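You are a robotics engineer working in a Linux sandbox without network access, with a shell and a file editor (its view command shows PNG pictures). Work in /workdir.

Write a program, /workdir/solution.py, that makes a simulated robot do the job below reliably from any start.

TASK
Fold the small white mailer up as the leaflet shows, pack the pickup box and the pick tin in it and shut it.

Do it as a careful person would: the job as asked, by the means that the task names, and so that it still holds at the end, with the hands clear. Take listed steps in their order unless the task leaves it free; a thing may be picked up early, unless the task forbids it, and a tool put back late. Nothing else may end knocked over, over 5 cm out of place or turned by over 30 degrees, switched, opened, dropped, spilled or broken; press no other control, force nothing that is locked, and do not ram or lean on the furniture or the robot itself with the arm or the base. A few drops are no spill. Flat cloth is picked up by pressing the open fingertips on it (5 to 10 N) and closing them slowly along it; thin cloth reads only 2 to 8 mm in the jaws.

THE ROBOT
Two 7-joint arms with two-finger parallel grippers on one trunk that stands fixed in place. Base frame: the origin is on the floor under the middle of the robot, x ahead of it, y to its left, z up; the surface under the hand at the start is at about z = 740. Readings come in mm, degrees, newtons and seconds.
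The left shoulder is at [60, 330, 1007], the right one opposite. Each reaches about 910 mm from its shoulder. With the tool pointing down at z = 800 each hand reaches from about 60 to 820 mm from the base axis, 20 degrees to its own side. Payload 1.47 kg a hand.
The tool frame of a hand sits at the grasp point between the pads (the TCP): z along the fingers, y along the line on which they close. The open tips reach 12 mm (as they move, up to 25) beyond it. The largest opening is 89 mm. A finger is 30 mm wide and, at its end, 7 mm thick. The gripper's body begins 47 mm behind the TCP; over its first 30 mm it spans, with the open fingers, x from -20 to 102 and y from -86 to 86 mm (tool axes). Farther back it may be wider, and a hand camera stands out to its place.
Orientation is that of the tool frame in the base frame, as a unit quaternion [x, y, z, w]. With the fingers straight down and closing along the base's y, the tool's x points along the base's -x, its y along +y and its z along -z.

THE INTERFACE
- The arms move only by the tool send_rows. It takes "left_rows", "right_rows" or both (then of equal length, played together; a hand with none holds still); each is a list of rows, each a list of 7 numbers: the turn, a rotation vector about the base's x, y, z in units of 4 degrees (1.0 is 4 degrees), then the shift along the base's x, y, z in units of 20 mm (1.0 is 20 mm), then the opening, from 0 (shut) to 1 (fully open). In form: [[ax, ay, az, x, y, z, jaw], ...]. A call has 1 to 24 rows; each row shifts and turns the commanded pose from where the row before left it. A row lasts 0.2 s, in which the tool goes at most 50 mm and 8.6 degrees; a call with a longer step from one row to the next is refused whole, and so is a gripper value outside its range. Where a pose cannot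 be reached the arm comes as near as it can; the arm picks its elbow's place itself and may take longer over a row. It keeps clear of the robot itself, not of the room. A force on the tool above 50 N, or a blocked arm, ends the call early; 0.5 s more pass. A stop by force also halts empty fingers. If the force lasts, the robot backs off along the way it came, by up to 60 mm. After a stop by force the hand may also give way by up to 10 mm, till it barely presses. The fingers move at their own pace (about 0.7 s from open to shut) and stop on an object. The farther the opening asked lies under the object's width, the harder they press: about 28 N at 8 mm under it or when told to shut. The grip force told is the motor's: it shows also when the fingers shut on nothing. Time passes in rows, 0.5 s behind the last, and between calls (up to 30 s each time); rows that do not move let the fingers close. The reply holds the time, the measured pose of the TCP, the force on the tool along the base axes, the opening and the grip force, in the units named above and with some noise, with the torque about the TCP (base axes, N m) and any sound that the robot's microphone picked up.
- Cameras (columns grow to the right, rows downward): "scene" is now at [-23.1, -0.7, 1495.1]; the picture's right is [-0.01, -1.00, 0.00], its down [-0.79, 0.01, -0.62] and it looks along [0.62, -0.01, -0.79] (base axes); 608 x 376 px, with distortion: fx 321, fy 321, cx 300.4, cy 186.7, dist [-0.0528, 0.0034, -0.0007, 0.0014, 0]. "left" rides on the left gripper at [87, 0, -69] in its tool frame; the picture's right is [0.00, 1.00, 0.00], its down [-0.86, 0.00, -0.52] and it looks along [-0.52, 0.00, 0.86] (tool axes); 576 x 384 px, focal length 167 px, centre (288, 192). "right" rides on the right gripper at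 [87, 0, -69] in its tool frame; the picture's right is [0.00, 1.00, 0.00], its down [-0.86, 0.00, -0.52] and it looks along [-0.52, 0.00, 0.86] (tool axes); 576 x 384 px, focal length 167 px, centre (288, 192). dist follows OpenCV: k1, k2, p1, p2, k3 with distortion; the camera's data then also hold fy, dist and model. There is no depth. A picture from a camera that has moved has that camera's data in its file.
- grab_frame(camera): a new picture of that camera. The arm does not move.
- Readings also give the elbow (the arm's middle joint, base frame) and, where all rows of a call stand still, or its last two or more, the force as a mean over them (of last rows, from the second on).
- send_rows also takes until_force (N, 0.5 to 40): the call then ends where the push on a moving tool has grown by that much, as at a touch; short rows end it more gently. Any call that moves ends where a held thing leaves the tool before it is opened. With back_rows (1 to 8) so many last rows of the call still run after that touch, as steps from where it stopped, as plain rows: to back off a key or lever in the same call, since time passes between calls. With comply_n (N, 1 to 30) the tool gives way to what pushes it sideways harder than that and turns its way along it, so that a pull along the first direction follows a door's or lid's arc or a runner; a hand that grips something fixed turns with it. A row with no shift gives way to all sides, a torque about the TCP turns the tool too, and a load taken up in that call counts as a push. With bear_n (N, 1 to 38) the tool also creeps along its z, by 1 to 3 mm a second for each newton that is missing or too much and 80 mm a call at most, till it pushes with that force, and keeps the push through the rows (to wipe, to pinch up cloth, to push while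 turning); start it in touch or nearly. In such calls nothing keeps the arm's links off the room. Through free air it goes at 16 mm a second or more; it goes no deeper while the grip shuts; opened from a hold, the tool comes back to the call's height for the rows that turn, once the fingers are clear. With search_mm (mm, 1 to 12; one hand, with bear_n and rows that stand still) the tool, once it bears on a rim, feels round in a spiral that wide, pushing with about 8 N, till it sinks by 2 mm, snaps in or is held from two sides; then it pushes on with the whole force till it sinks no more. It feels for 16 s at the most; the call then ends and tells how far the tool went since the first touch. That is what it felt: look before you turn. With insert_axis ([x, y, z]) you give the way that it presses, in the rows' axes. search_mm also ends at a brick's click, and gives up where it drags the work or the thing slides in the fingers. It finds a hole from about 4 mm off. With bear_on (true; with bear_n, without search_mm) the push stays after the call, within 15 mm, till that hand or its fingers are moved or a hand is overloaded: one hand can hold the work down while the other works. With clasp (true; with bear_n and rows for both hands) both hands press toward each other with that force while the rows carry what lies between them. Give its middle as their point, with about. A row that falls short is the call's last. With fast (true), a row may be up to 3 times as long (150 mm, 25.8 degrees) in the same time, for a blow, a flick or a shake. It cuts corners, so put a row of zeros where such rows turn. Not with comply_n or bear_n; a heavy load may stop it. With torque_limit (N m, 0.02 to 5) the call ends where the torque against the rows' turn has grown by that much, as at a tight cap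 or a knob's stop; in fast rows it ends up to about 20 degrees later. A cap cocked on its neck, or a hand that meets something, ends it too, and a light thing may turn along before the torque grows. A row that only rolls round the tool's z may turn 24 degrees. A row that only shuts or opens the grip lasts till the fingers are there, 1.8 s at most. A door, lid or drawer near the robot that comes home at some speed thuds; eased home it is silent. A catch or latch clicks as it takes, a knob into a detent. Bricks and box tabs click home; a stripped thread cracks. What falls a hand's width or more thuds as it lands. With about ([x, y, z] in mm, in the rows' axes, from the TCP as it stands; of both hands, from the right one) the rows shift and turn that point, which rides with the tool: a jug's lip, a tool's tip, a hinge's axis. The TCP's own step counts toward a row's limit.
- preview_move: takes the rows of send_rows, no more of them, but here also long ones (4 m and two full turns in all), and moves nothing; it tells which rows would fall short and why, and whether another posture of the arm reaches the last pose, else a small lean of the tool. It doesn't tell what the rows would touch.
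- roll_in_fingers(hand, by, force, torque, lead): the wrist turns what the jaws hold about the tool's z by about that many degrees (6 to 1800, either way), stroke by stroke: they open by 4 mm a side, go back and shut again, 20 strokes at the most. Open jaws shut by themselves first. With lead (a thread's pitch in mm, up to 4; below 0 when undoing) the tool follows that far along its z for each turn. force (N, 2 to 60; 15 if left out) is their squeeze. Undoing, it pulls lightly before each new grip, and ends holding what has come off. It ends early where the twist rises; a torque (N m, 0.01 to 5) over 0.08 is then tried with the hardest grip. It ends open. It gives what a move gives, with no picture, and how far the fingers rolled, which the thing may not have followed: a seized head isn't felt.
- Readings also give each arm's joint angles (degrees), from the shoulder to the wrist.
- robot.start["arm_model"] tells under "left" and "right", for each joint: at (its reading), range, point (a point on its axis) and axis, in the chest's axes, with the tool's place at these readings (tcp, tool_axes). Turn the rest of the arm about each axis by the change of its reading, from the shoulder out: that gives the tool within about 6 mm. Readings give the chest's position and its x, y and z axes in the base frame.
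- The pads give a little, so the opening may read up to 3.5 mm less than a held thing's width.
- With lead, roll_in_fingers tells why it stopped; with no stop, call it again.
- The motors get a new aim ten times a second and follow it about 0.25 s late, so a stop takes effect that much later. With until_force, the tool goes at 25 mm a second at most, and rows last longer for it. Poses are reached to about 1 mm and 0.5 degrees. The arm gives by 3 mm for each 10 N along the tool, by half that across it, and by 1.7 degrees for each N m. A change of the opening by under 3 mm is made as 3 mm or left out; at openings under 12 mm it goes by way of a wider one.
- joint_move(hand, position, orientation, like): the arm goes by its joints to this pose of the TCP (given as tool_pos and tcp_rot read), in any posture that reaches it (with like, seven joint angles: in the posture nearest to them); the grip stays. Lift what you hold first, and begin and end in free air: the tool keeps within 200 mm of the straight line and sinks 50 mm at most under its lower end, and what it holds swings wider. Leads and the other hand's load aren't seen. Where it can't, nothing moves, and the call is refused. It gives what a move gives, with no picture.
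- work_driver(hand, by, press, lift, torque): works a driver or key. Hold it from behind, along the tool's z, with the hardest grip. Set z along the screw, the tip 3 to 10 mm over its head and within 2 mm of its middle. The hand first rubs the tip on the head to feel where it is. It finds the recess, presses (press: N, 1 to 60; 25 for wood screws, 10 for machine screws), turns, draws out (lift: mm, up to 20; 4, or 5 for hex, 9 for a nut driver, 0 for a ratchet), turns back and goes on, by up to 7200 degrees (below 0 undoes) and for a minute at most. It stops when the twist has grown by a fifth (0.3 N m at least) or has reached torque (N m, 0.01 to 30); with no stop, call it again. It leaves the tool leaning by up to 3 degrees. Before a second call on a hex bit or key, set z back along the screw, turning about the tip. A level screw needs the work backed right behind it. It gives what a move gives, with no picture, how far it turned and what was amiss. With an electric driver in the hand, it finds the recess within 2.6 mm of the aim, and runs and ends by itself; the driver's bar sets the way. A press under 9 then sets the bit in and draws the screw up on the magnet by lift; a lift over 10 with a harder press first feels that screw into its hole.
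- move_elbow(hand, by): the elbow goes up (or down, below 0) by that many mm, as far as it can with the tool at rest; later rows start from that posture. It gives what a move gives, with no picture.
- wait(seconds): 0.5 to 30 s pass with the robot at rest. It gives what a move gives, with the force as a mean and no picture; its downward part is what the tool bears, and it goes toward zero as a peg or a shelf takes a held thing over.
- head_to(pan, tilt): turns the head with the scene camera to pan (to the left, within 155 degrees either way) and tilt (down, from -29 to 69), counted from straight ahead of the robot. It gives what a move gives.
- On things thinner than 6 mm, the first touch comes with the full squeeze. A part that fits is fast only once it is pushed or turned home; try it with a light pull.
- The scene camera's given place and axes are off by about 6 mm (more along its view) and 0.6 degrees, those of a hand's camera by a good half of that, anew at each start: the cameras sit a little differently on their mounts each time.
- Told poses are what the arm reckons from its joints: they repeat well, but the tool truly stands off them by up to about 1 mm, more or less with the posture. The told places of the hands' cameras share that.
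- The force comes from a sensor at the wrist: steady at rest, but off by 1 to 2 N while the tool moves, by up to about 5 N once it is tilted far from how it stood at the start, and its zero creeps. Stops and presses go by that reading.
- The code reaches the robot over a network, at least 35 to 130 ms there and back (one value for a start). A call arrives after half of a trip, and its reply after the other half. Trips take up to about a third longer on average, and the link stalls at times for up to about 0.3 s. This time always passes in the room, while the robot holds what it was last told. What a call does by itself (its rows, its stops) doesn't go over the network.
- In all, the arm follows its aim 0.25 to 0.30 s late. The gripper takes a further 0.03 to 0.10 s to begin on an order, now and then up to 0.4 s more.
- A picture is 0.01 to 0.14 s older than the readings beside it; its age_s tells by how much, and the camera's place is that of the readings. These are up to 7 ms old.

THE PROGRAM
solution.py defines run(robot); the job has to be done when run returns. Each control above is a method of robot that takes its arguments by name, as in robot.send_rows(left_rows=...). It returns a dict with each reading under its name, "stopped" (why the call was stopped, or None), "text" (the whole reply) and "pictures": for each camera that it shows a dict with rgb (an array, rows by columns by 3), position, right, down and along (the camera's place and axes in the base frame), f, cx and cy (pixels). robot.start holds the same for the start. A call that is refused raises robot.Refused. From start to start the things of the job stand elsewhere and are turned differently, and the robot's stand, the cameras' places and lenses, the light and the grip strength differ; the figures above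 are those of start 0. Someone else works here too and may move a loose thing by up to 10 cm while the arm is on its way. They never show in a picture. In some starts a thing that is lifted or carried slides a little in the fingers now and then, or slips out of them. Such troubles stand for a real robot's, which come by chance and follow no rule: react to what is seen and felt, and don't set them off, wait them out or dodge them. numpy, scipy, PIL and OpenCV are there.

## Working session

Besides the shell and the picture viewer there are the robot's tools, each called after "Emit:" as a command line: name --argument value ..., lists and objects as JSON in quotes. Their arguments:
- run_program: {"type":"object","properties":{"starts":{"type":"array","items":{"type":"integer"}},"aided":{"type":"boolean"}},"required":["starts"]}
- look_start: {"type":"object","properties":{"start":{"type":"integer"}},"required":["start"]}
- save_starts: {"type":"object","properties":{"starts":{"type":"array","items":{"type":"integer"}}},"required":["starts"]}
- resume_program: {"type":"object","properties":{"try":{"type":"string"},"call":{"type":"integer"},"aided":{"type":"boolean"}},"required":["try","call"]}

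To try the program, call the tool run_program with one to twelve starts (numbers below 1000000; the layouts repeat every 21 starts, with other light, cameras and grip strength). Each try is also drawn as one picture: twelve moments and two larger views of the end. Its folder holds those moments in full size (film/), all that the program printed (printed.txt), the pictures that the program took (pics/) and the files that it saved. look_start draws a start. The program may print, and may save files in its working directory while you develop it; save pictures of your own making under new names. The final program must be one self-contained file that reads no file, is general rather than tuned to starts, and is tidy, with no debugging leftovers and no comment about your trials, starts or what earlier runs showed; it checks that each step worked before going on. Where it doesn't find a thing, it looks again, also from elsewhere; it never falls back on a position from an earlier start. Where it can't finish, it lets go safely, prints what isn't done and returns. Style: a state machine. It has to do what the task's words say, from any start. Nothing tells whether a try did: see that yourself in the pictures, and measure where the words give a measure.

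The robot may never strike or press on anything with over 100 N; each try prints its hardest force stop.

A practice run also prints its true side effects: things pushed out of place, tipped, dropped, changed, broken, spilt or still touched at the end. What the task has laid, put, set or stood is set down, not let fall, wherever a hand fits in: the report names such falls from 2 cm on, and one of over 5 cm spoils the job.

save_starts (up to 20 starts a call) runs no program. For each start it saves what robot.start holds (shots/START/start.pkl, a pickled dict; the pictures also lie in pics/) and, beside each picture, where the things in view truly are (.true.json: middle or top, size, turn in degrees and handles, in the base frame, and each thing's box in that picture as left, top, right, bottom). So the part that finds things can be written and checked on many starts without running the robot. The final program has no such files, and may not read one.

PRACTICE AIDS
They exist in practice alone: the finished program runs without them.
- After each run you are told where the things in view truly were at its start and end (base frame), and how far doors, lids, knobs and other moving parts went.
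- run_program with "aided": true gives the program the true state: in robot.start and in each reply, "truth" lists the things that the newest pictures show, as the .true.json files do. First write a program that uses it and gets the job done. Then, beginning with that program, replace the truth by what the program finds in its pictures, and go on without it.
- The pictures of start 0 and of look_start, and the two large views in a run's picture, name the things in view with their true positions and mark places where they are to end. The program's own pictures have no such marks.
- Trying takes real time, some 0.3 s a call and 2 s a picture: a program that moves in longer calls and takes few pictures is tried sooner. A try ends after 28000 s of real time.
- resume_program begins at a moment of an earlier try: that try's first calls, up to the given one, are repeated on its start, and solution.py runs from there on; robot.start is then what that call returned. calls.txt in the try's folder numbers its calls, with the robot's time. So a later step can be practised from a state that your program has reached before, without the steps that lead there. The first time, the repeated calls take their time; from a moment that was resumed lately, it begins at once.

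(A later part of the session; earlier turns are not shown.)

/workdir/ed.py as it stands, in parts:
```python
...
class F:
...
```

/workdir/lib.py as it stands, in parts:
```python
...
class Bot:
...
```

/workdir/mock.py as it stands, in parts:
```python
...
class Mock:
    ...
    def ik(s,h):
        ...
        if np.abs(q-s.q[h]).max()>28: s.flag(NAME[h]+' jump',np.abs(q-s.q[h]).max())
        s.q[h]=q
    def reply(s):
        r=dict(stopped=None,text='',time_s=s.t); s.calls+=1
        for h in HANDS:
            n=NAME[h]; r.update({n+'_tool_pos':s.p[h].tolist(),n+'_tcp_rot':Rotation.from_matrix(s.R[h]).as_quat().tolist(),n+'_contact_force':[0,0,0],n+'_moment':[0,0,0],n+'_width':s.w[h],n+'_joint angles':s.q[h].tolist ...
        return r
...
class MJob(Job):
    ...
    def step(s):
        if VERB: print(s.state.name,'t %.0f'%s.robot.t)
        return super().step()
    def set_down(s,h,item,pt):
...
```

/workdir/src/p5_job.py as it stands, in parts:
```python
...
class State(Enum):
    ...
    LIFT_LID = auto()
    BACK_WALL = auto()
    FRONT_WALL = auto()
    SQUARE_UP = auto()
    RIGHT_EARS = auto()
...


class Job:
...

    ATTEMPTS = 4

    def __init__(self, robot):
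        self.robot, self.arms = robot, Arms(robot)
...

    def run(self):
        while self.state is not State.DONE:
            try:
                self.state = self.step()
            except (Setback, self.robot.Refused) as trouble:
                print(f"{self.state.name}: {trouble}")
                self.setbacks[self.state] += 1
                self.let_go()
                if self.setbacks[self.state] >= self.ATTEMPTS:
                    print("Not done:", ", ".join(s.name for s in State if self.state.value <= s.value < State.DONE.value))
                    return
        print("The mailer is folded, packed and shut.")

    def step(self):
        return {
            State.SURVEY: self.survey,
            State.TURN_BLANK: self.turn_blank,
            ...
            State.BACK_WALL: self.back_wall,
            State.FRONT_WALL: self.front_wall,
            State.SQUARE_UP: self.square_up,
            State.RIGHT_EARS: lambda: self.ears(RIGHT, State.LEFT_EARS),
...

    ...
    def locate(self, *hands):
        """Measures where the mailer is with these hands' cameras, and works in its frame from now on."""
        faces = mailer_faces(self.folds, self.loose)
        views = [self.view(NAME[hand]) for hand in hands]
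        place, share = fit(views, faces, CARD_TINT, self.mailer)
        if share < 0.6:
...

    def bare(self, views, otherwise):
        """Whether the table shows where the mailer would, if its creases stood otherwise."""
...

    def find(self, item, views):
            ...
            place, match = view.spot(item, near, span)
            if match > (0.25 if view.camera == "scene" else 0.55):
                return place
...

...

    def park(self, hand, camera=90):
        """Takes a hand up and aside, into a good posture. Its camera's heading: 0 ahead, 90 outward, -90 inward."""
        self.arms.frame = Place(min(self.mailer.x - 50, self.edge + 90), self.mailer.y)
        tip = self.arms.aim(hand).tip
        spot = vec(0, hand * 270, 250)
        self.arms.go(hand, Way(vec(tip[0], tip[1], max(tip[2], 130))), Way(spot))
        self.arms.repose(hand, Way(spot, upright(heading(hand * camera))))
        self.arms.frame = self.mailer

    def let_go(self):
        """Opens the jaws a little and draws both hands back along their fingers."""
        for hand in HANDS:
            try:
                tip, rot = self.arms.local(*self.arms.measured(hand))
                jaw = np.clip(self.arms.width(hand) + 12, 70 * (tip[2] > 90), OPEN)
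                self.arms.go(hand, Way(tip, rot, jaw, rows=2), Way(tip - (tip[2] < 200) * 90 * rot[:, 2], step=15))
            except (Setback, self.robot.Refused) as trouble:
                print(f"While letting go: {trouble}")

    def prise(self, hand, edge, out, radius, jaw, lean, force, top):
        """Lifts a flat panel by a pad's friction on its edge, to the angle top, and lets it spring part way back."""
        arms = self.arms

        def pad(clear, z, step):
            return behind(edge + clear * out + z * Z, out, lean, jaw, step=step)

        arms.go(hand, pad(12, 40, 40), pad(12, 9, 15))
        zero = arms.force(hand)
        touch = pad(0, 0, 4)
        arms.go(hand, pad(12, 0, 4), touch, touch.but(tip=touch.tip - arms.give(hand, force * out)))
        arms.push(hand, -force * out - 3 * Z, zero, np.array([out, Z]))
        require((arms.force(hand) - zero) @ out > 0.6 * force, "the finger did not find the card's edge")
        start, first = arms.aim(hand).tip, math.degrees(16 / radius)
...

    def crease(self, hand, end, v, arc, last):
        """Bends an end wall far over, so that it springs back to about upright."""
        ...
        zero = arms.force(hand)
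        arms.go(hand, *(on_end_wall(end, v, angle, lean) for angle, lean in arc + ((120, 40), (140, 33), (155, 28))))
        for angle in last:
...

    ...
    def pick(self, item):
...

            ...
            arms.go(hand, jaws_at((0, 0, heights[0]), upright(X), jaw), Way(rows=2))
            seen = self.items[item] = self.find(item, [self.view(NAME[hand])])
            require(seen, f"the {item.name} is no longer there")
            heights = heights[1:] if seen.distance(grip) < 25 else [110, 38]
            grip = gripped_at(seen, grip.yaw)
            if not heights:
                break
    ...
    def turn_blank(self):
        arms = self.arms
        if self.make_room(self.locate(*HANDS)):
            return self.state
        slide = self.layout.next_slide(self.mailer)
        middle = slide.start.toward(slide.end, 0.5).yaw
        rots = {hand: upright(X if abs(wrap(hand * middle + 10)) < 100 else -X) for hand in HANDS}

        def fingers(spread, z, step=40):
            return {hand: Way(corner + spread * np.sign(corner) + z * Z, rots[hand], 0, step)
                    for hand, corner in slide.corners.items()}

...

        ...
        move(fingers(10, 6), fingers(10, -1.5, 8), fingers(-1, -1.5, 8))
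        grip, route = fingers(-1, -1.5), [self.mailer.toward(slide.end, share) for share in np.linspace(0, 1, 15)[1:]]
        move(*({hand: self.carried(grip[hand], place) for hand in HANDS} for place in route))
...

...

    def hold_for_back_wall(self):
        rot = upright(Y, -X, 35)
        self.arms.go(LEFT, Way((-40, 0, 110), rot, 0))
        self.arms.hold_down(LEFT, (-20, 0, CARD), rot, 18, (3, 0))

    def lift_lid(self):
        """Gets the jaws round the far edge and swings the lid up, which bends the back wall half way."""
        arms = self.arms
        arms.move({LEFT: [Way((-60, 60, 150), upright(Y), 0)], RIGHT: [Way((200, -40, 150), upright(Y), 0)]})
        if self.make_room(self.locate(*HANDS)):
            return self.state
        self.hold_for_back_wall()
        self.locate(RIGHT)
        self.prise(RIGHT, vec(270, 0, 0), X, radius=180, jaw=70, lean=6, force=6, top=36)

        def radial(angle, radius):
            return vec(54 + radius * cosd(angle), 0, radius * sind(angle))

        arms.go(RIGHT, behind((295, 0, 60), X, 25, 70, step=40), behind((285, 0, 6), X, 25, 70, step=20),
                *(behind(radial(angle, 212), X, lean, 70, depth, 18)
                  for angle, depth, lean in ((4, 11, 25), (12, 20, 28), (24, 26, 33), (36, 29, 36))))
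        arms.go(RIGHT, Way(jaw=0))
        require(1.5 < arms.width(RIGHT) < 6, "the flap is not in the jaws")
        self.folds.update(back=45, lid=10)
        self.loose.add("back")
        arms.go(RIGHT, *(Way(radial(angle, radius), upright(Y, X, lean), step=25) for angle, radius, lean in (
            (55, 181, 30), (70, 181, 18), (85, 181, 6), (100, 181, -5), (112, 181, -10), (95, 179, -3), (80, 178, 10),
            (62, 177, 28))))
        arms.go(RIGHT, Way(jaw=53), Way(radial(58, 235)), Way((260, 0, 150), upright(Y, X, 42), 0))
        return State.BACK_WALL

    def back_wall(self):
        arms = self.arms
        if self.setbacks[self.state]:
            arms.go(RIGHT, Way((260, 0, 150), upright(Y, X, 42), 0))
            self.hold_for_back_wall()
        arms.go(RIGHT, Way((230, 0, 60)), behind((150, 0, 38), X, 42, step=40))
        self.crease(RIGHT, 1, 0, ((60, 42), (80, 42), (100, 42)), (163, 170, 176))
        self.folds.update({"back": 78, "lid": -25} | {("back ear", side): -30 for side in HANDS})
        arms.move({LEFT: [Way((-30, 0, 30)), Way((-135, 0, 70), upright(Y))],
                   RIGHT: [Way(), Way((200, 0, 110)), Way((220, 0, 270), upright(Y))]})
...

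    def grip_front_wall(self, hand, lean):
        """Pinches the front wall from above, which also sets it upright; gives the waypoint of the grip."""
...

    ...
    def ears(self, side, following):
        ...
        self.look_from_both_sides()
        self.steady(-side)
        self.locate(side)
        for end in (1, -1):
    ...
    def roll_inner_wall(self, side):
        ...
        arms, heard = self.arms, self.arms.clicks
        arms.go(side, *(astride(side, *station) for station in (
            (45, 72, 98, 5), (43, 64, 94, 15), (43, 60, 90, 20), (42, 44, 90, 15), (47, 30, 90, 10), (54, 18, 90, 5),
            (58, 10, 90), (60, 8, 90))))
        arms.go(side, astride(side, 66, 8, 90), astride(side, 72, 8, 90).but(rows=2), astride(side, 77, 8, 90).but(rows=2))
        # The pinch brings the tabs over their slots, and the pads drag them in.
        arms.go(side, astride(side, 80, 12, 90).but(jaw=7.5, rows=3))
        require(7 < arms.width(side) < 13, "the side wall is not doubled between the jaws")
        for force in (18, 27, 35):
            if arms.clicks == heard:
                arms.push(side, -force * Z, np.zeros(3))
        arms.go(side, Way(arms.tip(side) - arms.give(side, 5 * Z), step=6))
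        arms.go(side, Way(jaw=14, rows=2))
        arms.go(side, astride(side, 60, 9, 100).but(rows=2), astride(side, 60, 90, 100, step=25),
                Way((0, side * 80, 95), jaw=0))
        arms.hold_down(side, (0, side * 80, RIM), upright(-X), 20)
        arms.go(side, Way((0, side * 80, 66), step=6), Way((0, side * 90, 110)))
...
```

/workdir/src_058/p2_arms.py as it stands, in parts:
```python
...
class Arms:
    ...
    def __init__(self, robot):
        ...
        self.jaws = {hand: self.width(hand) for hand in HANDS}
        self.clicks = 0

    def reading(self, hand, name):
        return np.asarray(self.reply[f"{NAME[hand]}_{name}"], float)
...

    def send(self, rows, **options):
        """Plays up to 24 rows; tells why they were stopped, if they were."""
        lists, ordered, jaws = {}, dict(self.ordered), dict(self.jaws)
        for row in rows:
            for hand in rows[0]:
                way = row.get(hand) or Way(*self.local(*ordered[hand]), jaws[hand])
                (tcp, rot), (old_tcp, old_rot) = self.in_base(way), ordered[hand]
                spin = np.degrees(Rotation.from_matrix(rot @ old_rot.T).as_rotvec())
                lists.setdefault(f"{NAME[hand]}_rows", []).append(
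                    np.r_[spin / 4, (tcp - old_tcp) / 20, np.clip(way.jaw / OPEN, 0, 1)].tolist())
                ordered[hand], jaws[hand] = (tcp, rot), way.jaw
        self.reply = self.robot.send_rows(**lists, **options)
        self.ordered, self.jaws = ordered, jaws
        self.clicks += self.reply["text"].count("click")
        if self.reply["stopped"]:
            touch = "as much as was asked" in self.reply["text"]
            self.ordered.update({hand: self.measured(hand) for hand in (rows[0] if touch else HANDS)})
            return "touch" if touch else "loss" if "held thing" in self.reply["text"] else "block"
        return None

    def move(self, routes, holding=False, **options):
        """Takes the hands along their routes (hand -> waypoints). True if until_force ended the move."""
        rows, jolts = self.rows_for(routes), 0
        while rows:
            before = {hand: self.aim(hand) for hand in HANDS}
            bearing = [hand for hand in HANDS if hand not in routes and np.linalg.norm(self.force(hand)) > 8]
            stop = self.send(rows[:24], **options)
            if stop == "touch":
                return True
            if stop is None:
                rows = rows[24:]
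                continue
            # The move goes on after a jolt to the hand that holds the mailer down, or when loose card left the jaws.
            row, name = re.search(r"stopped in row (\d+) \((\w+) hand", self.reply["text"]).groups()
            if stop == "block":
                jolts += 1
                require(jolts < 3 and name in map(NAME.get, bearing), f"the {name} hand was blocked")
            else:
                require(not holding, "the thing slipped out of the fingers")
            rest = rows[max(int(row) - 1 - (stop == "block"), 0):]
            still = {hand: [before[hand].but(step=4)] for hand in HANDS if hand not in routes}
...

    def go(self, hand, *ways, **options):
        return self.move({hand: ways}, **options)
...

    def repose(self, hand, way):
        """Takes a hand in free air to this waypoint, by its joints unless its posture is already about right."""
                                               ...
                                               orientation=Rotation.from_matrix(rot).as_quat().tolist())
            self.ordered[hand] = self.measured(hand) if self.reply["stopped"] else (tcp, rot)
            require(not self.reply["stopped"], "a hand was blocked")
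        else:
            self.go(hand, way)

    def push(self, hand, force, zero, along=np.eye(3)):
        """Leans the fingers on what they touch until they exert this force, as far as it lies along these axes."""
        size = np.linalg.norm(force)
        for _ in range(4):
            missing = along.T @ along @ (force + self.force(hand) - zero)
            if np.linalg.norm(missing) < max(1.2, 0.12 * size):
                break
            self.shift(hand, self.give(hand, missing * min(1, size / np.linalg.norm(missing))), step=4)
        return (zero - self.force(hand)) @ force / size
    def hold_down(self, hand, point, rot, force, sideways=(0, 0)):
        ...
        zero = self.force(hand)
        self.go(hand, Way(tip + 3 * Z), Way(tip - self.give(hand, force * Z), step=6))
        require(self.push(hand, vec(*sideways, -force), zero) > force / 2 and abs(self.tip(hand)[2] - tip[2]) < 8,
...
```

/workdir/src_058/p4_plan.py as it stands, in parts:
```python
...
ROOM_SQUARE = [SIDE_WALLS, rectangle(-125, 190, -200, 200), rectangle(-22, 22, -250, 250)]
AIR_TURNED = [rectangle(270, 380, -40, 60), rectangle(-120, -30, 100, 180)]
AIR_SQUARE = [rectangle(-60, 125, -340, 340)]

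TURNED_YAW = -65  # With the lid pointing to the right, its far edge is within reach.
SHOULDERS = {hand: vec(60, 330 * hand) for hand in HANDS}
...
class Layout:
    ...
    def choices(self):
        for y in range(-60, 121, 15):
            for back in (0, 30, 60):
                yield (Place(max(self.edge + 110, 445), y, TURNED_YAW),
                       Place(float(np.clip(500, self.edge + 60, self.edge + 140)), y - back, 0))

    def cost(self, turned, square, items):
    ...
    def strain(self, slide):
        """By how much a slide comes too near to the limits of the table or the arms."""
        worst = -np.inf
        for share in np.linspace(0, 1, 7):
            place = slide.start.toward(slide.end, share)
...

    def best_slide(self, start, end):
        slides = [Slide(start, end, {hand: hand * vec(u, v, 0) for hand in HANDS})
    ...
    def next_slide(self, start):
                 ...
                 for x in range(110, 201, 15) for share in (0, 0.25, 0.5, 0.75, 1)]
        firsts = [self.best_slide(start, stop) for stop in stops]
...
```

```bash
cd /workdir; cat ed.py; cat > t.py <<'E'
from ed import *
with F('p2') as f:
    f.rep('''        self.clicks = 0
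''','''        self.clicks = 0
        self.adrift = set()  # hands whose commanded pose is known only roughly, since they were stopped under load
''')
    f.between('''    def send(self, rows, **options):''','''    def go(self, hand''','''    def send(self, rows, **options):
        """Plays up to 24 rows. If they end early, gives the reason, the hand concerned and the rows played."""
        lists, poses = {}, [self.ordered]
        for row in rows:
            poses.append(poses[-1] | {hand: self.in_base(way) for hand, way in row.items()})
            for hand, way in row.items():
                (tcp, rot), (old_tcp, old_rot) = poses[-1][hand], poses[-2][hand]
                spin = np.degrees(Rotation.from_matrix(rot @ old_rot.T).as_rotvec())
                lists.setdefault(f"{NAME[hand]}_rows", []).append(
                    np.r_[spin / 4, (tcp - old_tcp) / 20, np.clip(way.jaw / OPEN, 0, 1)].tolist())
        self.reply = self.robot.send_rows(**lists, **options)
        text = self.reply["text"]
        self.clicks += text.count("click")
        end = (re.search(r"stopped in row (?P<row>\\d+) \\((?P<hand>\\w+) hand", text)
               or re.search(r"(?P<hand>\\w+) hand out of reach.*?row (?P<row>\\d+)", text))
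        played = int(end["row"]) if end else len(rows)
        self.ordered = poses[played]
        self.jaws.update({hand: way.jaw for hand, way in rows[max(played - 1, 0)].items()})
        if not end and not self.reply["stopped"]:
            return None
        hand = RIGHT if end and end["hand"] == NAME[RIGHT] else LEFT
        if not self.reply["stopped"]:
            reason, halted = "reach", [hand]
        elif "as much as was asked" in text:
            reason, halted = "touch", list(rows[0])
        else:
            reason, halted = "loss" if "held thing" in text else "block", HANDS
        self.ordered.update({hand: self.measured(hand) for hand in halted})
        self.adrift.update(halted)
        return reason, hand, played

    def settle(self, hand):
        """In free air a hand stands where it was sent, which tells its commanded pose again."""
        if hand in self.adrift:
            self.ordered[hand] = self.measured(hand)
            self.adrift.remove(hand)

    def move(self, routes, holding=False, **options):
        """Takes the hands along their routes (hand -> waypoints). True if until_force ended the move."""
        rows, jolts = self.rows_for(routes), 0
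        while rows:
            before = {hand: self.aim(hand) for hand in HANDS}
            bearing = [hand for hand in HANDS if hand not in routes and np.linalg.norm(self.force(hand)) > 8]
            stop = self.send(rows[:24], **options)
            if not stop:
                rows = rows[24:]
                continue
            reason, hand, played = stop
            if reason == "touch":
                return True
            if reason == "reach":
                miss = np.linalg.norm(self.tip(hand) - rows[played - 1][hand].tip)
                require(miss < 25, f"the {NAME[hand]} hand cannot reach that far")
                rows = self.leading_to(rows[played:], {})
                continue
            # The move goes on after a jolt to the hand that holds the mailer down, or when loose card left the jaws.
            jolts += reason == "block"
            require(reason == "loss" or (jolts < 3 and hand in bearing), f"the {NAME[hand]} hand was blocked")
            require(not holding or hand not in routes, "the thing slipped out of the fingers")
            rows = self.leading_to(rows[max(played - 1 - (reason == "block"), 0):],
                                   {hand: before[hand].but(step=4) for hand in HANDS if hand not in routes})
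        for hand in routes:
            if np.linalg.norm(self.tip(hand) - self.aim(hand).tip) > 10 + 1.5 * np.linalg.norm(self.force(hand)):
                self.adrift.add(hand)
                raise Setback(f"the {NAME[hand]} hand fell short of its aim")
        return False

    def leading_to(self, rows, still):
        """These rows, behind those that take the hands at rest back to their places and the others to the first row."""
        if not rows:
            return []
        lead = self.rows_for({hand: [Way()] * len(still) + [way] for hand, way in rows[0].items()}
                             | {hand: [way] for hand, way in still.items()})
        return lead + [lead[-1] | row for row in rows[1:]]

''')
    f.rep('''            self.ordered[hand] = self.measured(hand) if self.reply["stopped"] else (tcp, rot)
''','''            self.ordered[hand] = self.measured(hand) if self.reply["stopped"] else (tcp, rot)
            self.adrift.discard(hand)
''')
    f.rep('''    def repose(self, hand, way):''','''    def unwound(self, hand):
        """The tool's axes after a roll that takes the last joint well away from its ends."""
        joints = self.reading(hand, "joint angles")
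        axis = self.chains[hand].forward(joints)[3][6] @ self.frame.axes
        return turn(axis, np.clip(joints[6], -100, 100) - joints[6]) @ self.aim(hand).rot

    def repose(self, hand, way):''')
    f.rep('''    def push(self, hand, force, zero, along=np.eye(3)):
        """Leans the fingers on what they touch until they exert this force, as far as it lies along these axes."""
        size = np.linalg.norm(force)
        for _ in range(4):
            missing = along.T @ along @ (force + self.force(hand) - zero)
            if np.linalg.norm(missing) < max(1.2, 0.12 * size):
                break
''','''    def push(self, hand, force, zero, along=np.eye(3), enough=lambda: False):
        """Leans the fingers on what they touch until they exert this force, as far as it lies along these axes."""
        size = np.linalg.norm(force)
        for _ in range(4):
            missing = along.T @ along @ (force + self.force(hand) - zero)
            if np.linalg.norm(missing) < max(1.2, 0.12 * size) or enough():
                break
''')
    f.rep('''Way(tip - self.give(hand, force * Z), step=6))''','''Way(tip - Z, step=2), Way(tip - self.give(hand, force * Z), step=6))''')
with F('p4') as f:
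    f.rep('''AIR_TURNED = [rectangle(270, 380, -40, 60), rectangle(-120, -30, 100, 180)]''','''AIR_TURNED = [rectangle(270, 380, -40, 60), rectangle(-120, -30, 100, 180), rectangle(-330, -112, -70, 60)]''')
    f.rep("TURNED_YAW = -65","TURNED_YAW = -80")
    f.rep('''        for y in range(-60, 121, 15):
            for back in (0, 30, 60):
                yield (Place(max(self.edge + 110, 445), y, TURNED_YAW),
                       Place(float(np.clip(500, self.edge + 60, self.edge + 140)), y - back, 0))
''','''        turned_x, square_x = (float(np.clip(500, self.edge + least, self.edge + most))
                              for least, most in ((78, 115), (60, 140)))
        for y in range(-60, 121, 15):
            if y < 0 or np.linalg.norm((turned_x, y) - SHOULDERS[RIGHT]) < 610:
                yield from ((Place(turned_x, y, TURNED_YAW), Place(square_x, y - back)) for back in (0, 30, 60))
''')
    f.between('''        worst = -np.inf
''','''    def best_slide''','''        places = [slide.start.toward(slide.end, share) for share in np.linspace(0, 1, 7)]
        paths = {hand: np.array([place.to_base(slide.corners[hand])[:2] for place in places]) for hand in HANDS}
        worst = max(paths[RIGHT][:, 1] - paths[LEFT][:, 1] - 10)
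        for hand, path in paths.items():
            # A finger may slide off the table's edge, but would catch on it on the way back.
            catching = np.minimum(self.edge + 8 - path[:-1, 0], 5 * (path[-1, 0] - path[:-1, 0]))
            worst = max(worst, *catching, *(np.linalg.norm(path - SHOULDERS[hand], axis=1) - 690))
        return worst

''')
with F('p5') as f:
    f.rep('''    BACK_WALL = auto()
''','''    BACK_WALL = auto()
    LIFT_FRONT = auto()
''')
    f.rep('''            State.FRONT_WALL: self.front_wall,
''','''            State.LIFT_FRONT: self.lift_front,
            State.FRONT_WALL: self.front_wall,
''')
    f.rep('''        faces = mailer_faces(self.folds, self.loose)
        views = [self.view(NAME[hand]) for hand in hands]
''','''        for hand in hands:
            self.arms.settle(hand)
        faces = mailer_faces(self.folds, self.loose)
        views = [self.view(NAME[hand]) for hand in hands]
''')
    f.rep('''    def bare(self, views, otherwise):''','''    def confirm(self, *hands):
        """Looks once more from close by; the mailer has to be about where it was."""
        before = self.mailer
        self.locate(*hands)
        require(self.mailer.distance(before) < 15 and abs(wrap(self.mailer.yaw - before.yaw)) < 6, "the mailer has moved")

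    def bare(self, views, otherwise):''')
    f.rep('''else 0.55):''','''else 0.4):''')
    f.between('''    def park(self, hand, camera=90):''','''    def crease(self''','''    def park(self, hand, camera=90):
        """Takes a hand up and aside, into a good posture. Its camera's heading: 0 ahead, 90 outward, -90 inward."""
        arms = self.arms
        arms.frame = Place(min(self.mailer.x - 50, self.edge + 90), self.mailer.y)
        tip, spot = arms.aim(hand).tip, vec(0, hand * 270, 250)
        arms.go(hand, Way(vec(tip[0], tip[1], max(tip[2], 130))), Way(spot, arms.unwound(hand)))
        arms.settle(hand)
        arms.repose(hand, Way(spot, upright(heading(hand * camera))))
        arms.frame = self.mailer

    def let_go(self):
        """Opens the jaws and draws each hand back along its fingers, last the one that holds the mailer down."""
        arms = self.arms

        def draw_back(hand):
            tip, rot = arms.local(*arms.measured(hand))
            jaw = np.clip(arms.width(hand) + 12, 70 * (tip[2] > 90), OPEN)
            arms.go(hand, Way(tip, rot, jaw, rows=3), Way(tip - (tip[2] < 200) * 90 * rot[:, 2], step=15))

        hands = sorted(HANDS, key=lambda hand: arms.force(hand)[2])
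        for action in (draw_back, lambda hand: self.mailer and self.park(hand, 0)):
            for hand in hands:
                try:
                    action(hand)
                except (Setback, self.robot.Refused) as trouble:
                    print(f"While letting go: {trouble}")

    def pinch(self, hand, what):
        self.arms.go(hand, Way(jaw=0, rows=3))
        require(1.5 < self.arms.width(hand) < 6, f"the {what} is not in the jaws")

''')
    f.rep('''            seen = self.items[item] = self.find(item, [self.view(NAME[hand])])
            require(seen, f"the {item.name} is no longer there")
            heights = heights[1:] if seen.distance(grip) < 25 else [110, 38]
            grip = gripped_at(seen, grip.yaw)
''','''            seen = self.find(item, [self.view(NAME[hand])])
            if seen or heights[0] > 100:
                self.items[item] = seen
                require(seen, f"the {item.name} is no longer there")
            heights = heights[1:] if seen and seen.distance(grip) < 25 else [110, 38]
            grip = gripped_at(self.items[item], grip.yaw)
''')
    f.between('''        middle = slide.start.toward(slide.end, 0.5).yaw''','''        def fingers(''','''        middle = slide.start.toward(slide.end, 0.5).yaw
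        rots = {hand: upright(X if abs(wrap(hand * middle + 10)) < 90 else -X) for hand in HANDS}
        for hand in HANDS:
            self.park(hand, hand * (self.mailer.yaw + 180 * (rots[hand][0, 0] < 0)))

''')
    f.between('''        self.locate(*HANDS)
        if self.mailer.distance(slide.start) > 15:''','''        grip, route =''','''        self.confirm(*HANDS)
        move(fingers(10, 9), fingers(10, 3, 6), fingers(10, -1.5, 1.5), fingers(-1, -1.5, 8))
''')
    f.between('''    def hold_for_back_wall(self):''','''    def grip_front_wall''','''    def hold_for_back_wall(self):
        """The left hand holds the base down, leaning clear of the lid. False if an item had to be moved first."""
        arms, rot = self.arms, upright(Y, -X, 37)
        for hand in HANDS:
            self.park(hand, hand * (self.mailer.yaw + 90))
        arms.move({LEFT: [Way((-60, 60, 150), upright(Y), 0)], RIGHT: [Way((270, -40, 170), upright(Y), 0)]})
        if self.make_room(self.locate(*HANDS)):
            return False
        arms.go(LEFT, Way((-40, 0, 110), rot, 0))
        arms.hold_down(LEFT, (-20, 0, CARD), rot, 18, (3, 0))
        self.confirm(RIGHT)
        return True

    def prise_flap(self):
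        """Lifts the blank's far edge by a pad's friction on it, so that it stays a little off the table."""
        arms = self.arms

        def pad(clear, z, step):
            return behind((270 + clear, 0, z), X, 6, 70, step=step)

        arms.go(RIGHT, pad(12, 40, 40), pad(12, 9, 15))
        zero, touch = arms.force(RIGHT), pad(0, 0, 4)
        arms.go(RIGHT, pad(12, 3, 6), pad(12, 0, 1.5), touch, touch.but(tip=touch.tip - arms.give(RIGHT, 6 * X)))
        arms.push(RIGHT, vec(-6, 0, -3), zero, np.array([X, Z]))
        require((arms.force(RIGHT) - zero)[0] > 3.6, "the finger did not find the card's edge")
        start = arms.aim(RIGHT).tip
        arms.go(RIGHT, *(Way(start + 180 * vec(cosd(a) - 1, 0, sind(a)), step=4 if a <= 5 else 10)
                         for a in (2.5, 5, 11, 17, 24, 30, 36)), Way(rows=2))
        load = arms.force(RIGHT)
        arms.go(RIGHT, pad(15, 106, 20), Way(rows=2))
        require(np.linalg.norm(load - arms.force(RIGHT)) > 0.8, "the card's edge slipped off the finger")

    def lift_lid(self):
        """Gets the jaws round the far edge and swings the lid up, which bends the back wall half way."""
        arms = self.arms
        if "back" in self.folds:
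            return State.BACK_WALL
        if not self.hold_for_back_wall():
            return self.state
        self.prise_flap()

        def radial(angle, radius):
            return vec(54 + radius * cosd(angle), 0, radius * sind(angle))

        arms.go(RIGHT, behind((295, 0, 60), X, 25, 70, step=40), behind((285, 0, 6), X, 25, 70, step=20),
                *(behind(radial(angle, 212), X, lean, 70, depth, 18)
                  for angle, depth, lean in ((4, 11, 25), (12, 20, 28), (24, 26, 33), (36, 29, 36))))
        self.pinch(RIGHT, "flap")
        self.folds.update(back=45, lid=10)
        self.loose.add("back")
        arms.go(RIGHT, *(Way(radial(angle, radius), upright(Y, X, lean), step=25) for angle, radius, lean in (
            (55, 181, 30), (70, 181, 18), (85, 181, 6), (100, 181, -4), (108, 181, -7), (95, 179, -3), (80, 178, 10),
            (62, 177, 28))))
        arms.go(RIGHT, Way(jaw=53), Way(radial(58, 235)))
        return State.BACK_WALL

    def back_wall(self):
        arms = self.arms
        if arms.force(LEFT)[2] < 8 and not self.hold_for_back_wall():
            return self.state
        arms.go(RIGHT, Way((260, 0, 150), upright(Y, X, 42), 0), Way((230, 0, 60)), behind((150, 0, 38), X, 42, step=40))
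        self.crease(RIGHT, 1, 0, (60, 80, 100), (163, 170, 176))
        self.folds.update({"back": 73, "lid": -18} | {("back ear", side): -16 for side in HANDS})
        arms.move({LEFT: [Way((-30, 0, 30)), Way((-135, 0, 70), upright(Y))],
                   RIGHT: [Way(), Way((200, 0, 110)), Way((220, 0, 270), upright(Y))]})
        return State.LIFT_FRONT

    def look_along_the_middle(self):
        self.park(LEFT, self.mailer.yaw + 90)
        self.arms.move({LEFT: [Way((-150, 28, 150), upright(Y), 0)], RIGHT: [Way((190, -20, 270), upright(Y), 0)]})
        return self.locate(*HANDS)

    def lift_front(self):
        """Tips the mailer back by its flap, so that the left hand can pinch the front wall and bend it up."""
        arms = self.arms
        if "front" in self.folds:
            return State.FRONT_WALL
        if self.make_room(self.look_along_the_middle()):
            return self.state

        def on_flap_end(tipped, clear=0):
            point = vec(89, 0, 165) + clear * vec(sind(34), 0, cosd(34))
            return Way(54 * X + turn(Y, tipped) @ point, upright(Y, X, 34 + tipped), step=15)

        def on_wall(tipped, angle, radius=38):
            crease = vec(54 - 108 * cosd(tipped), -28, 2.5 + 108 * sind(tipped))
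            return Way(crease + radius * vec(-cosd(angle), 0, sind(angle)), upright(Y, -X, 90 - angle), step=15)

        arms.move({RIGHT: [on_flap_end(0, 70).but(jaw=60, step=40), on_flap_end(0)],
                   LEFT: [on_wall(23, 23, 100).but(jaw=50, step=40)]})
        self.pinch(RIGHT, "flap")
        arms.go(RIGHT, *map(on_flap_end, (9, 18, 27)))
        arms.go(LEFT, on_wall(23, 23))
        self.pinch(LEFT, "front wall")
        arms.go(RIGHT, Way(jaw=50, rows=3), on_flap_end(27, 60), Way((240, 0, 200)), Way((220, 0, 270), upright(Y)))
        self.folds["front"] = 58
        self.loose.add("front")
        arms.go(LEFT, on_wall(15, 35), on_wall(7, 48), *(on_wall(0, angle) for angle in (60, 80, 100, 120, 100, 80, 62)))
        arms.go(LEFT, Way(jaw=40, rows=3), on_wall(0, 62, 120))
        return State.FRONT_WALL

    def front_wall(self):
        arms = self.arms
        if self.make_room(self.look_along_the_middle()):
            return self.state
        arms.go(RIGHT, Way((15, 28, 270)), Way((15, 28, 100)))
        arms.hold_down(RIGHT, (20, 28, CARD), upright(Y), 23, (-6, 0))
        self.confirm(LEFT)
        arms.go(LEFT, Way((-150, -50, 50), upright(Y, -X, 42), 0), on_end_wall(-1, -50, 30, 42, step=25))
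        self.crease(LEFT, -1, -50, (45, 60, 80, 100), (163,))
        self.folds.update({"front": 80} | {("front ear", side): -28 for side in HANDS})
        arms.move({LEFT: [Way(), Way((-110, -50, 100), upright(Y), 40)],
                   RIGHT: [Way((10, 28, 60)), Way((10, 28, 270))]})
        return State.SQUARE_UP

''')
    f.rep('''        arms.go(hand, *(on_end_wall(end, v, angle, lean) for angle, lean in arc + ((120, 40), (140, 33), (155, 28))))''',
          '''        arms.go(hand, *(on_end_wall(end, v, angle, 42) for angle in first),
                *(on_end_wall(end, v, angle, lean) for angle, lean in ((120, 40), (140, 33), (155, 28))))''')
    f.rep("def crease(self, hand, end, v, arc, last):","def crease(self, hand, end, v, first, last):")
    f.rep('''        self.steady(-side)
        self.locate(side)''','''        self.steady(-side)
        self.confirm(side)''')
    f.between('''        arms.go(side, *(astride(side, *station) for station in (
            (45, 72''','''        arms.hold_down(side, (0, side * 80, RIM)''','''        arms.go(side, *(astride(side, *station) for station in (
            (45, 72, 98, 5), (43, 64, 94, 15), (43, 60, 90, 20), (42, 44, 90, 15), (47, 30, 90, 10), (54, 20, 90, 5),
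            (58, 16, 90), (60, 16, 90))))
        arms.go(side, astride(side, 66, 16, 90), astride(side, 72, 16, 90).but(rows=2),
                astride(side, 77, 16, 90).but(rows=2))
        # The pinch brings the tabs over their slots, and the pads drag them in.
        arms.go(side, astride(side, 80, 19, 90).but(jaw=7.5, rows=3))
        require(7 < arms.width(side) < 13, "the side wall is not doubled between the jaws")
        for force in (18, 27, 35):
            arms.push(side, -force * Z, np.zeros(3), enough=lambda: arms.clicks > heard or arms.tip(side)[2] < 9)
        arms.go(side, Way(arms.tip(side) - arms.give(side, 5 * Z), step=6))
        arms.go(side, Way(jaw=14, rows=2))
        arms.go(side, astride(side, 60, 16, 100).but(rows=2), astride(side, 60, 90, 100, step=25),
                Way((0, side * 80, 95), jaw=0))
''')
E
python3 t.py; python3 mock.py 2>&1 | grep -v "crease.*arms close\|jump\|^The mailer\|shut_lid.*close" | cut -c1-150 | head -150
```

```text
"""helper for edits: from ed import *; with F('p5') as f: f.rep(a,b)"""
import glob
class F:
    def __init__(s,k): s.p=glob.glob(f'/workdir/src/{k}*.py')[0]; s.s=open(s.p).read()
    def __enter__(s): return s
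    def __exit__(s,t,*a):
        if t is None: open(s.p,'w').write(s.s)
    def rep(s,a,b,n=1):
        assert s.s.count(a)==n,(a,s.s.count(a)); s.s=s.s.replace(a,b)
    def between(s,a,b,new):
        i=s.s.index(a); j=s.s.index(b,i+1); s.s=s.s[:i]+new+s.s[j:]
Still running in the background as job /tmp/bash_jobs.1000/ef6195335f2f (pid 7657).
```

```bash
cd /workdir; kill -- -$(cat /tmp/bash_jobs.1000/ef6195335f2f/pid); timeout 20 python3 mock.py 0 2>&1 | head -40 | cut -c1-150; nproc
```

```text
SURVEY t 0
   joint_move left survey:1034 [-15. -30. -14. 137.  -7.  73.  66.]
   joint_move right survey:1034 [-15. -30. -14. 137.  -7.  73.  66.]
TURN_BLANK t 13
LIFT_LID t 27
   joint_move left lift_lid:1209>hold_for_back_wall:1176 [ -2. -17.   6. 126.   2.  70.  13.]
   joint_move right lift_lid:1209>hold_for_back_wall:1176 [  1. -15.  11. 125.   3.  70.   0.]
BACK_WALL t 73
   joint_move left back_wall:1230>hold_for_back_wall:1176 [ -2. -17.   6. 126.   2.  70.  13.]
LIFT_FRONT t 108
FRONT_WALL t 134
SQUARE_UP t 163
RIGHT_EARS t 174
   joint_move right ears:1324>look_from_both_sides:1317 [ -2. -17.   6. 126.   2.  70.  93.]
LEFT_EARS t 213
   joint_move right ears:1324>look_from_both_sides:1317 [ -2. -17.   6. 126.   2.  70.  93.]
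LEFT_WALL t 251
RIGHT_WALL t 313
   joint_move left right_wall:1410>look_from_both_sides:1317 [  1. -15.  11. 125.   3.  70. 100.]
PACK_BOX t 373
   joint_move right pack_box:1442>pack:1422 [ -2. -17.   6. 126.   2.  70.  93.]
   joint_move left pack_box:1442>pack:1422 [  1. -15.  11. 125.   3.  70. -63.]
PACK_TIN t 412
   joint_move left pack_tin:1449>pack:1422 [  1. -15.  11. 125.   3.  70. 100.]
   joint_move right pack_tin:1449>pack:1422 [  -2.  -17.    6.  126.    2.   70. -132.]
WINGS t 447
   joint_move left wings:1475>park:980 [  1. -15.  11. 125.   3.  70. -80.]
SHUT_LID t 482
   joint_move left shut_lid:1535>park:980 [ -0. -20.   7. 129.   3.  71.  95.]
   joint_move right shut_lid:1535>park:980 [  1. -20.   9. 129.   3.  71.  98.]
The mailer is folded, packed and shut.
start 0 edge 392 turned [500.  30. -80.] square [500. -30.   0.] t 534 calls 241 pics 53
      front_wall:1281>crease:1008 arms close (10-gap) 21
      front_wall:1281>crease:1012 arms close (10-gap) 27
      front_wall:1281>crease:1014 arms close (10-gap) 15
      ears:1331 right jump 40
      ears:1328 left jump 32
      shut_lid:1521 arms close (10-gap) 9
      shut_lid:1523>leave_wing:1467 arms close (10-gap) 7
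2
```

```bash
cd /workdir; cat > t.py <<'E'
import re
s=open('mock.py').read()
s=s.replace("""        if VERB: print(s.state.name,'t %.0f'%s.robot.t)
""","""        if VERB: print(s.state.name,'t %.0f'%s.robot.t, s.mailer and np.array(s.mailer))
        s.n=getattr(s,'n',0)+1
        if s.n>24: print('   LOOP',s.state.name,np.array(s.mailer)); return State.DONE
""")
s=s.replace("""        s.q[h]=q
""","""        m=np.minimum(q-c.range[:,0],c.range[:,1]-q)
        if m.min()<10: s.flag(NAME[h]+' J%d near end'%(m.argmin()+1),10-m.min())
        s.q[h]=q
""")
s=s.replace("n+'_contact_force':[0,0,0]","n+'_contact_force':[0,0,9*(h==LEFT and s.p[h][2]<775)]")
open('mock.py','w').write(s)
E
python3 t.py; timeout 300 python3 mock.py 2>&1 | grep -v "crease.*arms close\|jump\|^The mailer\|shut_lid.*close" | cut -c1-150 | head -150
```

```text
start 0 edge 392 turned [500.  30. -80.] square [500. -30.   0.] t 512 calls 229 pics 50
      ears:1324>look_from_both_sides:1317 right J6 near end 3
      wings:1497>leave_wing:1467 left J7 near end 1
      shut_lid:1523>leave_wing:1467 right J7 near end 4
   moved pick tin in TURN_BLANK to [ 689. -416.  135.]
   LOOP TURN_BLANK [592. -60.  10.]
start 1 edge 482 turned [560. -60. -80.] square [ 542. -120.    0.] t 364 calls 195 pics 141
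   moved pickup box in TURN_BLANK to [567. 336. -78.]
start 2 edge 388 turned [500.  90. -80.] square [500.  30.   0.] t 546 calls 244 pics 54
      shut_lid:1523>leave_wing:1467 right J7 near end 5
   moved pick tin in TURN_BLANK to [ 579. -356.  135.]
start 3 edge 436 turned [514.  30. -80.] square [500.   0.   0.] t 549 calls 244 pics 54
      wings:1497>leave_wing:1467 left J7 near end 0
      shut_lid:1523>leave_wing:1467 right J7 near end 5
   moved pick tin in TURN_BLANK to [ 583. -360.  135.]
start 4 edge 340 turned [455. -15. -80.] square [480. -75.   0.] t 562 calls 252 pics 60
      ears:1324>look_from_both_sides:1317 right J6 near end 4
      right_wall:1412>roll_inner_wall:1369 right J7 near end 10
      right_wall:1412>roll_inner_wall:1369 right reach 7
      pack_tin:1449>packed:1439 right J7 near end 2
      wings:1475>park:978 right J7 near end 2
      wings:1497>leave_wing:1467 left J7 near end 2
      shut_lid:1523>leave_wing:1467 right J7 near end 2
   moved pick tin in TURN_BLANK to [ 639. -288.  135.]
start 5 edge 428 turned [506.  30. -80.] square [500.   0.   0.] t 564 calls 252 pics 60
      wings:1497>leave_wing:1467 left J7 near end 0
      shut_lid:1523>leave_wing:1467 right J7 near end 2
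start 6 edge 424 turned [502. -30. -80.] square [500. -60.   0.] t 533 calls 237 pics 56
      ears:1324>look_from_both_sides:1317 right J6 near end 4
      right_wall:1412>roll_inner_wall:1369 right J7 near end 7
      wings:1497>leave_wing:1467 left J7 near end 3
      shut_lid:1523>leave_wing:1467 right J7 near end 3
start 7 edge 442 turned [520.  30. -80.] square [502.   0.   0.] t 517 calls 230 pics 50
      shut_lid:1523>leave_wing:1467 right J7 near end 6
   moved pickup box in TURN_BLANK to [555. 300. -75.]
start 8 edge 332 turned [447.  60. -80.] square [472.   0.   0.] t 545 calls 245 pics 54
      ears:1324>look_from_both_sides:1317 right J6 near end 0
      shut_lid:1523>leave_wing:1467 right J7 near end 3
start 9 edge 424 turned [502. -30. -80.] square [500. -30.   0.] t 518 calls 229 pics 50
      ears:1324>look_from_both_sides:1317 right J6 near end 3
      wings:1497>leave_wing:1467 left J7 near end 1
      shut_lid:1523>leave_wing:1467 right J7 near end 4
   moved pick tin in TURN_BLANK to [ 639. -356.  135.]
start 10 edge 428 turned [506. -45. -80.] square [500. -45.   0.] t 547 calls 244 pics 54
      ears:1324>look_from_both_sides:1317 right J6 near end 4
      right_wall:1412>roll_inner_wall:1369 right J7 near end 2
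      wings:1497>leave_wing:1467 left J7 near end 2
      shut_lid:1523>leave_wing:1467 right J7 near end 4
   moved pick tin in TURN_BLANK to [ 567. -224.  135.]
start 11 edge 324 turned [439. 120. -80.] square [464.  60.   0.] t 544 calls 244 pics 54
      left_wall:1405>roll_inner_wall:1369 left J7 near end 6
      shut_lid:1523>leave_wing:1467 right J7 near end 5
start 12 edge 376 turned [491.  30. -80.] square [500. -30.   0.] t 518 calls 229 pics 50
      ears:1324>look_from_both_sides:1317 right J6 near end 3
      wings:1497>leave_wing:1467 left J7 near end 1
      shut_lid:1523>leave_wing:1467 right J7 near end 4
   moved pick tin in TURN_BLANK to [ 623. -284.  135.]
start 13 edge 380 turned [495.  30. -80.] square [500.   0.   0.] t 549 calls 244 pics 54
      wings:1497>leave_wing:1467 left J7 near end 0
      shut_lid:1523>leave_wing:1467 right J7 near end 2
   moved pick tin in TURN_BLANK to [ 621. -272.  135.]
start 14 edge 378 turned [493.  30. -80.] square [500.   0.   0.] t 549 calls 244 pics 54
      wings:1497>leave_wing:1467 left J7 near end 0
      shut_lid:1523>leave_wing:1467 right J7 near end 2
   moved pickup box in TURN_BLANK to [ 569.  284. -119.]
start 15 edge 326 turned [441.  30. -80.] square [466.   0.   0.] t 552 calls 246 pics 54
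      right_wall:1412>roll_inner_wall:1369 right J7 near end 0
      shut_lid:1523>leave_wing:1467 right J7 near end 2
   moved pick tin in TURN_BLANK to [ 577. -316.  135.]
start 16 edge 330 turned [445.  15. -80.] square [470. -45.   0.] t 548 calls 244 pics 54
      ears:1324>look_from_both_sides:1317 right J6 near end 2
      right_wall:1412>roll_inner_wall:1369 right J7 near end 10
      right_wall:1412>roll_inner_wall:1369 right reach 6
      shut_lid:1523>leave_wing:1467 right J7 near end 2
   moved pick tin in TURN_BLANK to [ 631. -272.  135.]
start 17 edge 392 turned [500.  60. -80.] square [500.   0.   0.] t 549 calls 244 pics 54
      wings:1497>leave_wing:1467 left J7 near end 0
      shut_lid:1523>leave_wing:1467 right J7 near end 2
   moved pick tin in TURN_BLANK to [ 513. -344.  135.]
start 18 edge 342 turned [457.  45. -80.] square [482. -15.   0.] t 549 calls 244 pics 54
      ears:1324>look_from_both_sides:1317 right J6 near end 1
      shut_lid:1523>leave_wing:1467 right J7 near end 3
start 19 edge 428 turned [506. -60. -80.] square [500. -60.   0.] t 519 calls 229 pics 50
      ears:1324>look_from_both_sides:1317 right J6 near end 4
      right_wall:1412>roll_inner_wall:1369 right J7 near end 7
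      wings:1497>leave_wing:1467 left J7 near end 3
      shut_lid:1523>leave_wing:1467 right J7 near end 3
   moved pick tin in TURN_BLANK to [ 617. -240.  135.]
start 20 edge 374 turned [489.  75. -80.] square [500.  15.   0.] t 548 calls 244 pics 54
      shut_lid:1523>leave_wing:1467 right J7 near end 3
```

```bash
cd /workdir; cat > t.py <<'E'
from ed import *
with F('p4') as f:
    f.rep('''Place(square_x, y - back)) for back in (0, 30, 60))''','''Place(square_x, square_y)) for square_y in (-25, 0, 25))''')
    f.rep('''- 690))''','''- 700))''')
    f.between('''        firsts = [''','XXXX' if 0 else '''        return min(first''','''
        def worst(slide):
            return max(self.strain(slide), self.strain(self.best_slide(slide.end, self.turned)))

        first = min((self.best_slide(start, stop) for stop in stops), key=worst)
''')
    f.rep('''        return min(first, direct, key=self.strain)''','''        return first if worst(first) < self.strain(direct) - 5 else direct''')
with F('p5') as f:
    f.rep('''    ATTEMPTS = 4
''','''    ATTEMPTS = 4
    PASSES = 12  # A state also repeats after moving an item aside, and for each further slide of the blank.
''')
    f.between('''    def run(self):''','''    def step(self):''','''    def run(self):
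        passes = Counter()
        while self.state is not State.DONE:
            passes[self.state] += 1
            if self.setbacks[self.state] >= self.ATTEMPTS or passes[self.state] > self.PASSES:
                print("Not done:", ", ".join(s.name for s in State if self.state.value <= s.value < State.DONE.value))
                return
            try:
                self.state = self.step()
            except (Setback, self.robot.Refused) as trouble:
                print(f"{self.state.name}: {trouble}")
                self.setbacks[self.state] += 1
                self.let_go()
        print("The mailer is folded, packed and shut.")

''')
E
python3 t.py; timeout 300 python3 mock.py 2>&1 | grep -v "crease.*arms close\|jump\|^The mailer\|shut_lid.*close\|near end [0-6]$" | cut -c1-150 | head -150
```

```text
start 0 edge 392 turned [500.  30. -80.] square [500. -25.   0.] t 512 calls 229 pics 50
   moved pickup box in TURN_BLANK to [697. 272. -77.]
   moved pick tin in TURN_BLANK to [ 689. -416.  135.]
start 1 edge 482 turned [560. -60. -80.] square [542.   0.   0.] t 575 calls 257 pics 58
      shut_lid:1529>leave_wing:1473 right J7 near end 9
   moved pickup box in TURN_BLANK to [583. 316. -78.]
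start 2 edge 388 turned [500.  90. -80.] square [500.   0.   0.] t 547 calls 244 pics 54
start 3 edge 436 turned [514.  75. -80.] square [500.   0.   0.] t 517 calls 230 pics 50
   moved pickup box in TURN_BLANK to [ 515.  292. -112.]
start 4 edge 340 turned [455.  30. -80.] square [480. -25.   0.] t 563 calls 252 pics 60
   moved pick tin in TURN_BLANK to [ 639. -288.  135.]
start 5 edge 428 turned [506.  30. -80.] square [500.   0.   0.] t 553 calls 245 pics 54
   moved pickup box in TURN_BLANK to [623. 272. -84.]
start 6 edge 424 turned [502.  15. -80.] square [500.   0.   0.] t 561 calls 252 pics 60
start 7 edge 442 turned [520.  30. -80.] square [502.   0.   0.] t 517 calls 230 pics 50
   moved pickup box in TURN_BLANK to [555. 292. -75.]
start 8 edge 332 turned [447.  45. -80.] square [472.   0.   0.] t 545 calls 245 pics 54
   moved pickup box in TURN_BLANK to [ 627.  276. -111.]
start 9 edge 424 turned [502.  30. -80.] square [500.   0.   0.] t 550 calls 244 pics 54
   moved pick tin in TURN_BLANK to [ 639. -356.  135.]
start 10 edge 428 turned [506. -45. -80.] square [500. -25.   0.] t 547 calls 243 pics 54
   moved pick tin in TURN_BLANK to [ 567. -224.  135.]
start 11 edge 324 turned [439. 120. -80.] square [464.  25.   0.] t 548 calls 244 pics 54
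      left_wall:1411>roll_inner_wall:1375 left J7 near end 10
      left_wall:1411>roll_inner_wall:1375 left reach 11
start 12 edge 376 turned [491.  30. -80.] square [500. -25.   0.] t 518 calls 229 pics 50
   moved pick tin in TURN_BLANK to [ 623. -284.  135.]
start 13 edge 380 turned [495.  30. -80.] square [500.   0.   0.] t 549 calls 244 pics 54
   moved pick tin in TURN_BLANK to [ 621. -272.  135.]
start 14 edge 378 turned [493.  30. -80.] square [500.   0.   0.] t 549 calls 244 pics 54
   moved pickup box in TURN_BLANK to [ 569.  284. -119.]
start 15 edge 326 turned [441.  30. -80.] square [466.   0.   0.] t 552 calls 246 pics 54
start 16 edge 330 turned [445.  75. -80.] square [470. -25.   0.] t 515 calls 230 pics 50
      right_wall:1418>roll_inner_wall:1375 right J7 near end 9
   moved pick tin in TURN_BLANK to [ 631. -272.  135.]
start 17 edge 392 turned [500.  60. -80.] square [500.   0.   0.] t 549 calls 244 pics 54
   moved pick tin in TURN_BLANK to [ 449. -320.  135.]
start 18 edge 342 turned [457.  30. -80.] square [482. -25.   0.] t 549 calls 244 pics 54
   moved pickup box in TURN_BLANK to [583. 268. -77.]
start 19 edge 428 turned [506. -15. -80.] square [500. -25.   0.] t 549 calls 243 pics 54
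   moved pick tin in TURN_BLANK to [ 621. -248.  135.]
start 20 edge 374 turned [489.  90. -80.] square [500.   0.   0.] t 549 calls 244 pics 54
```

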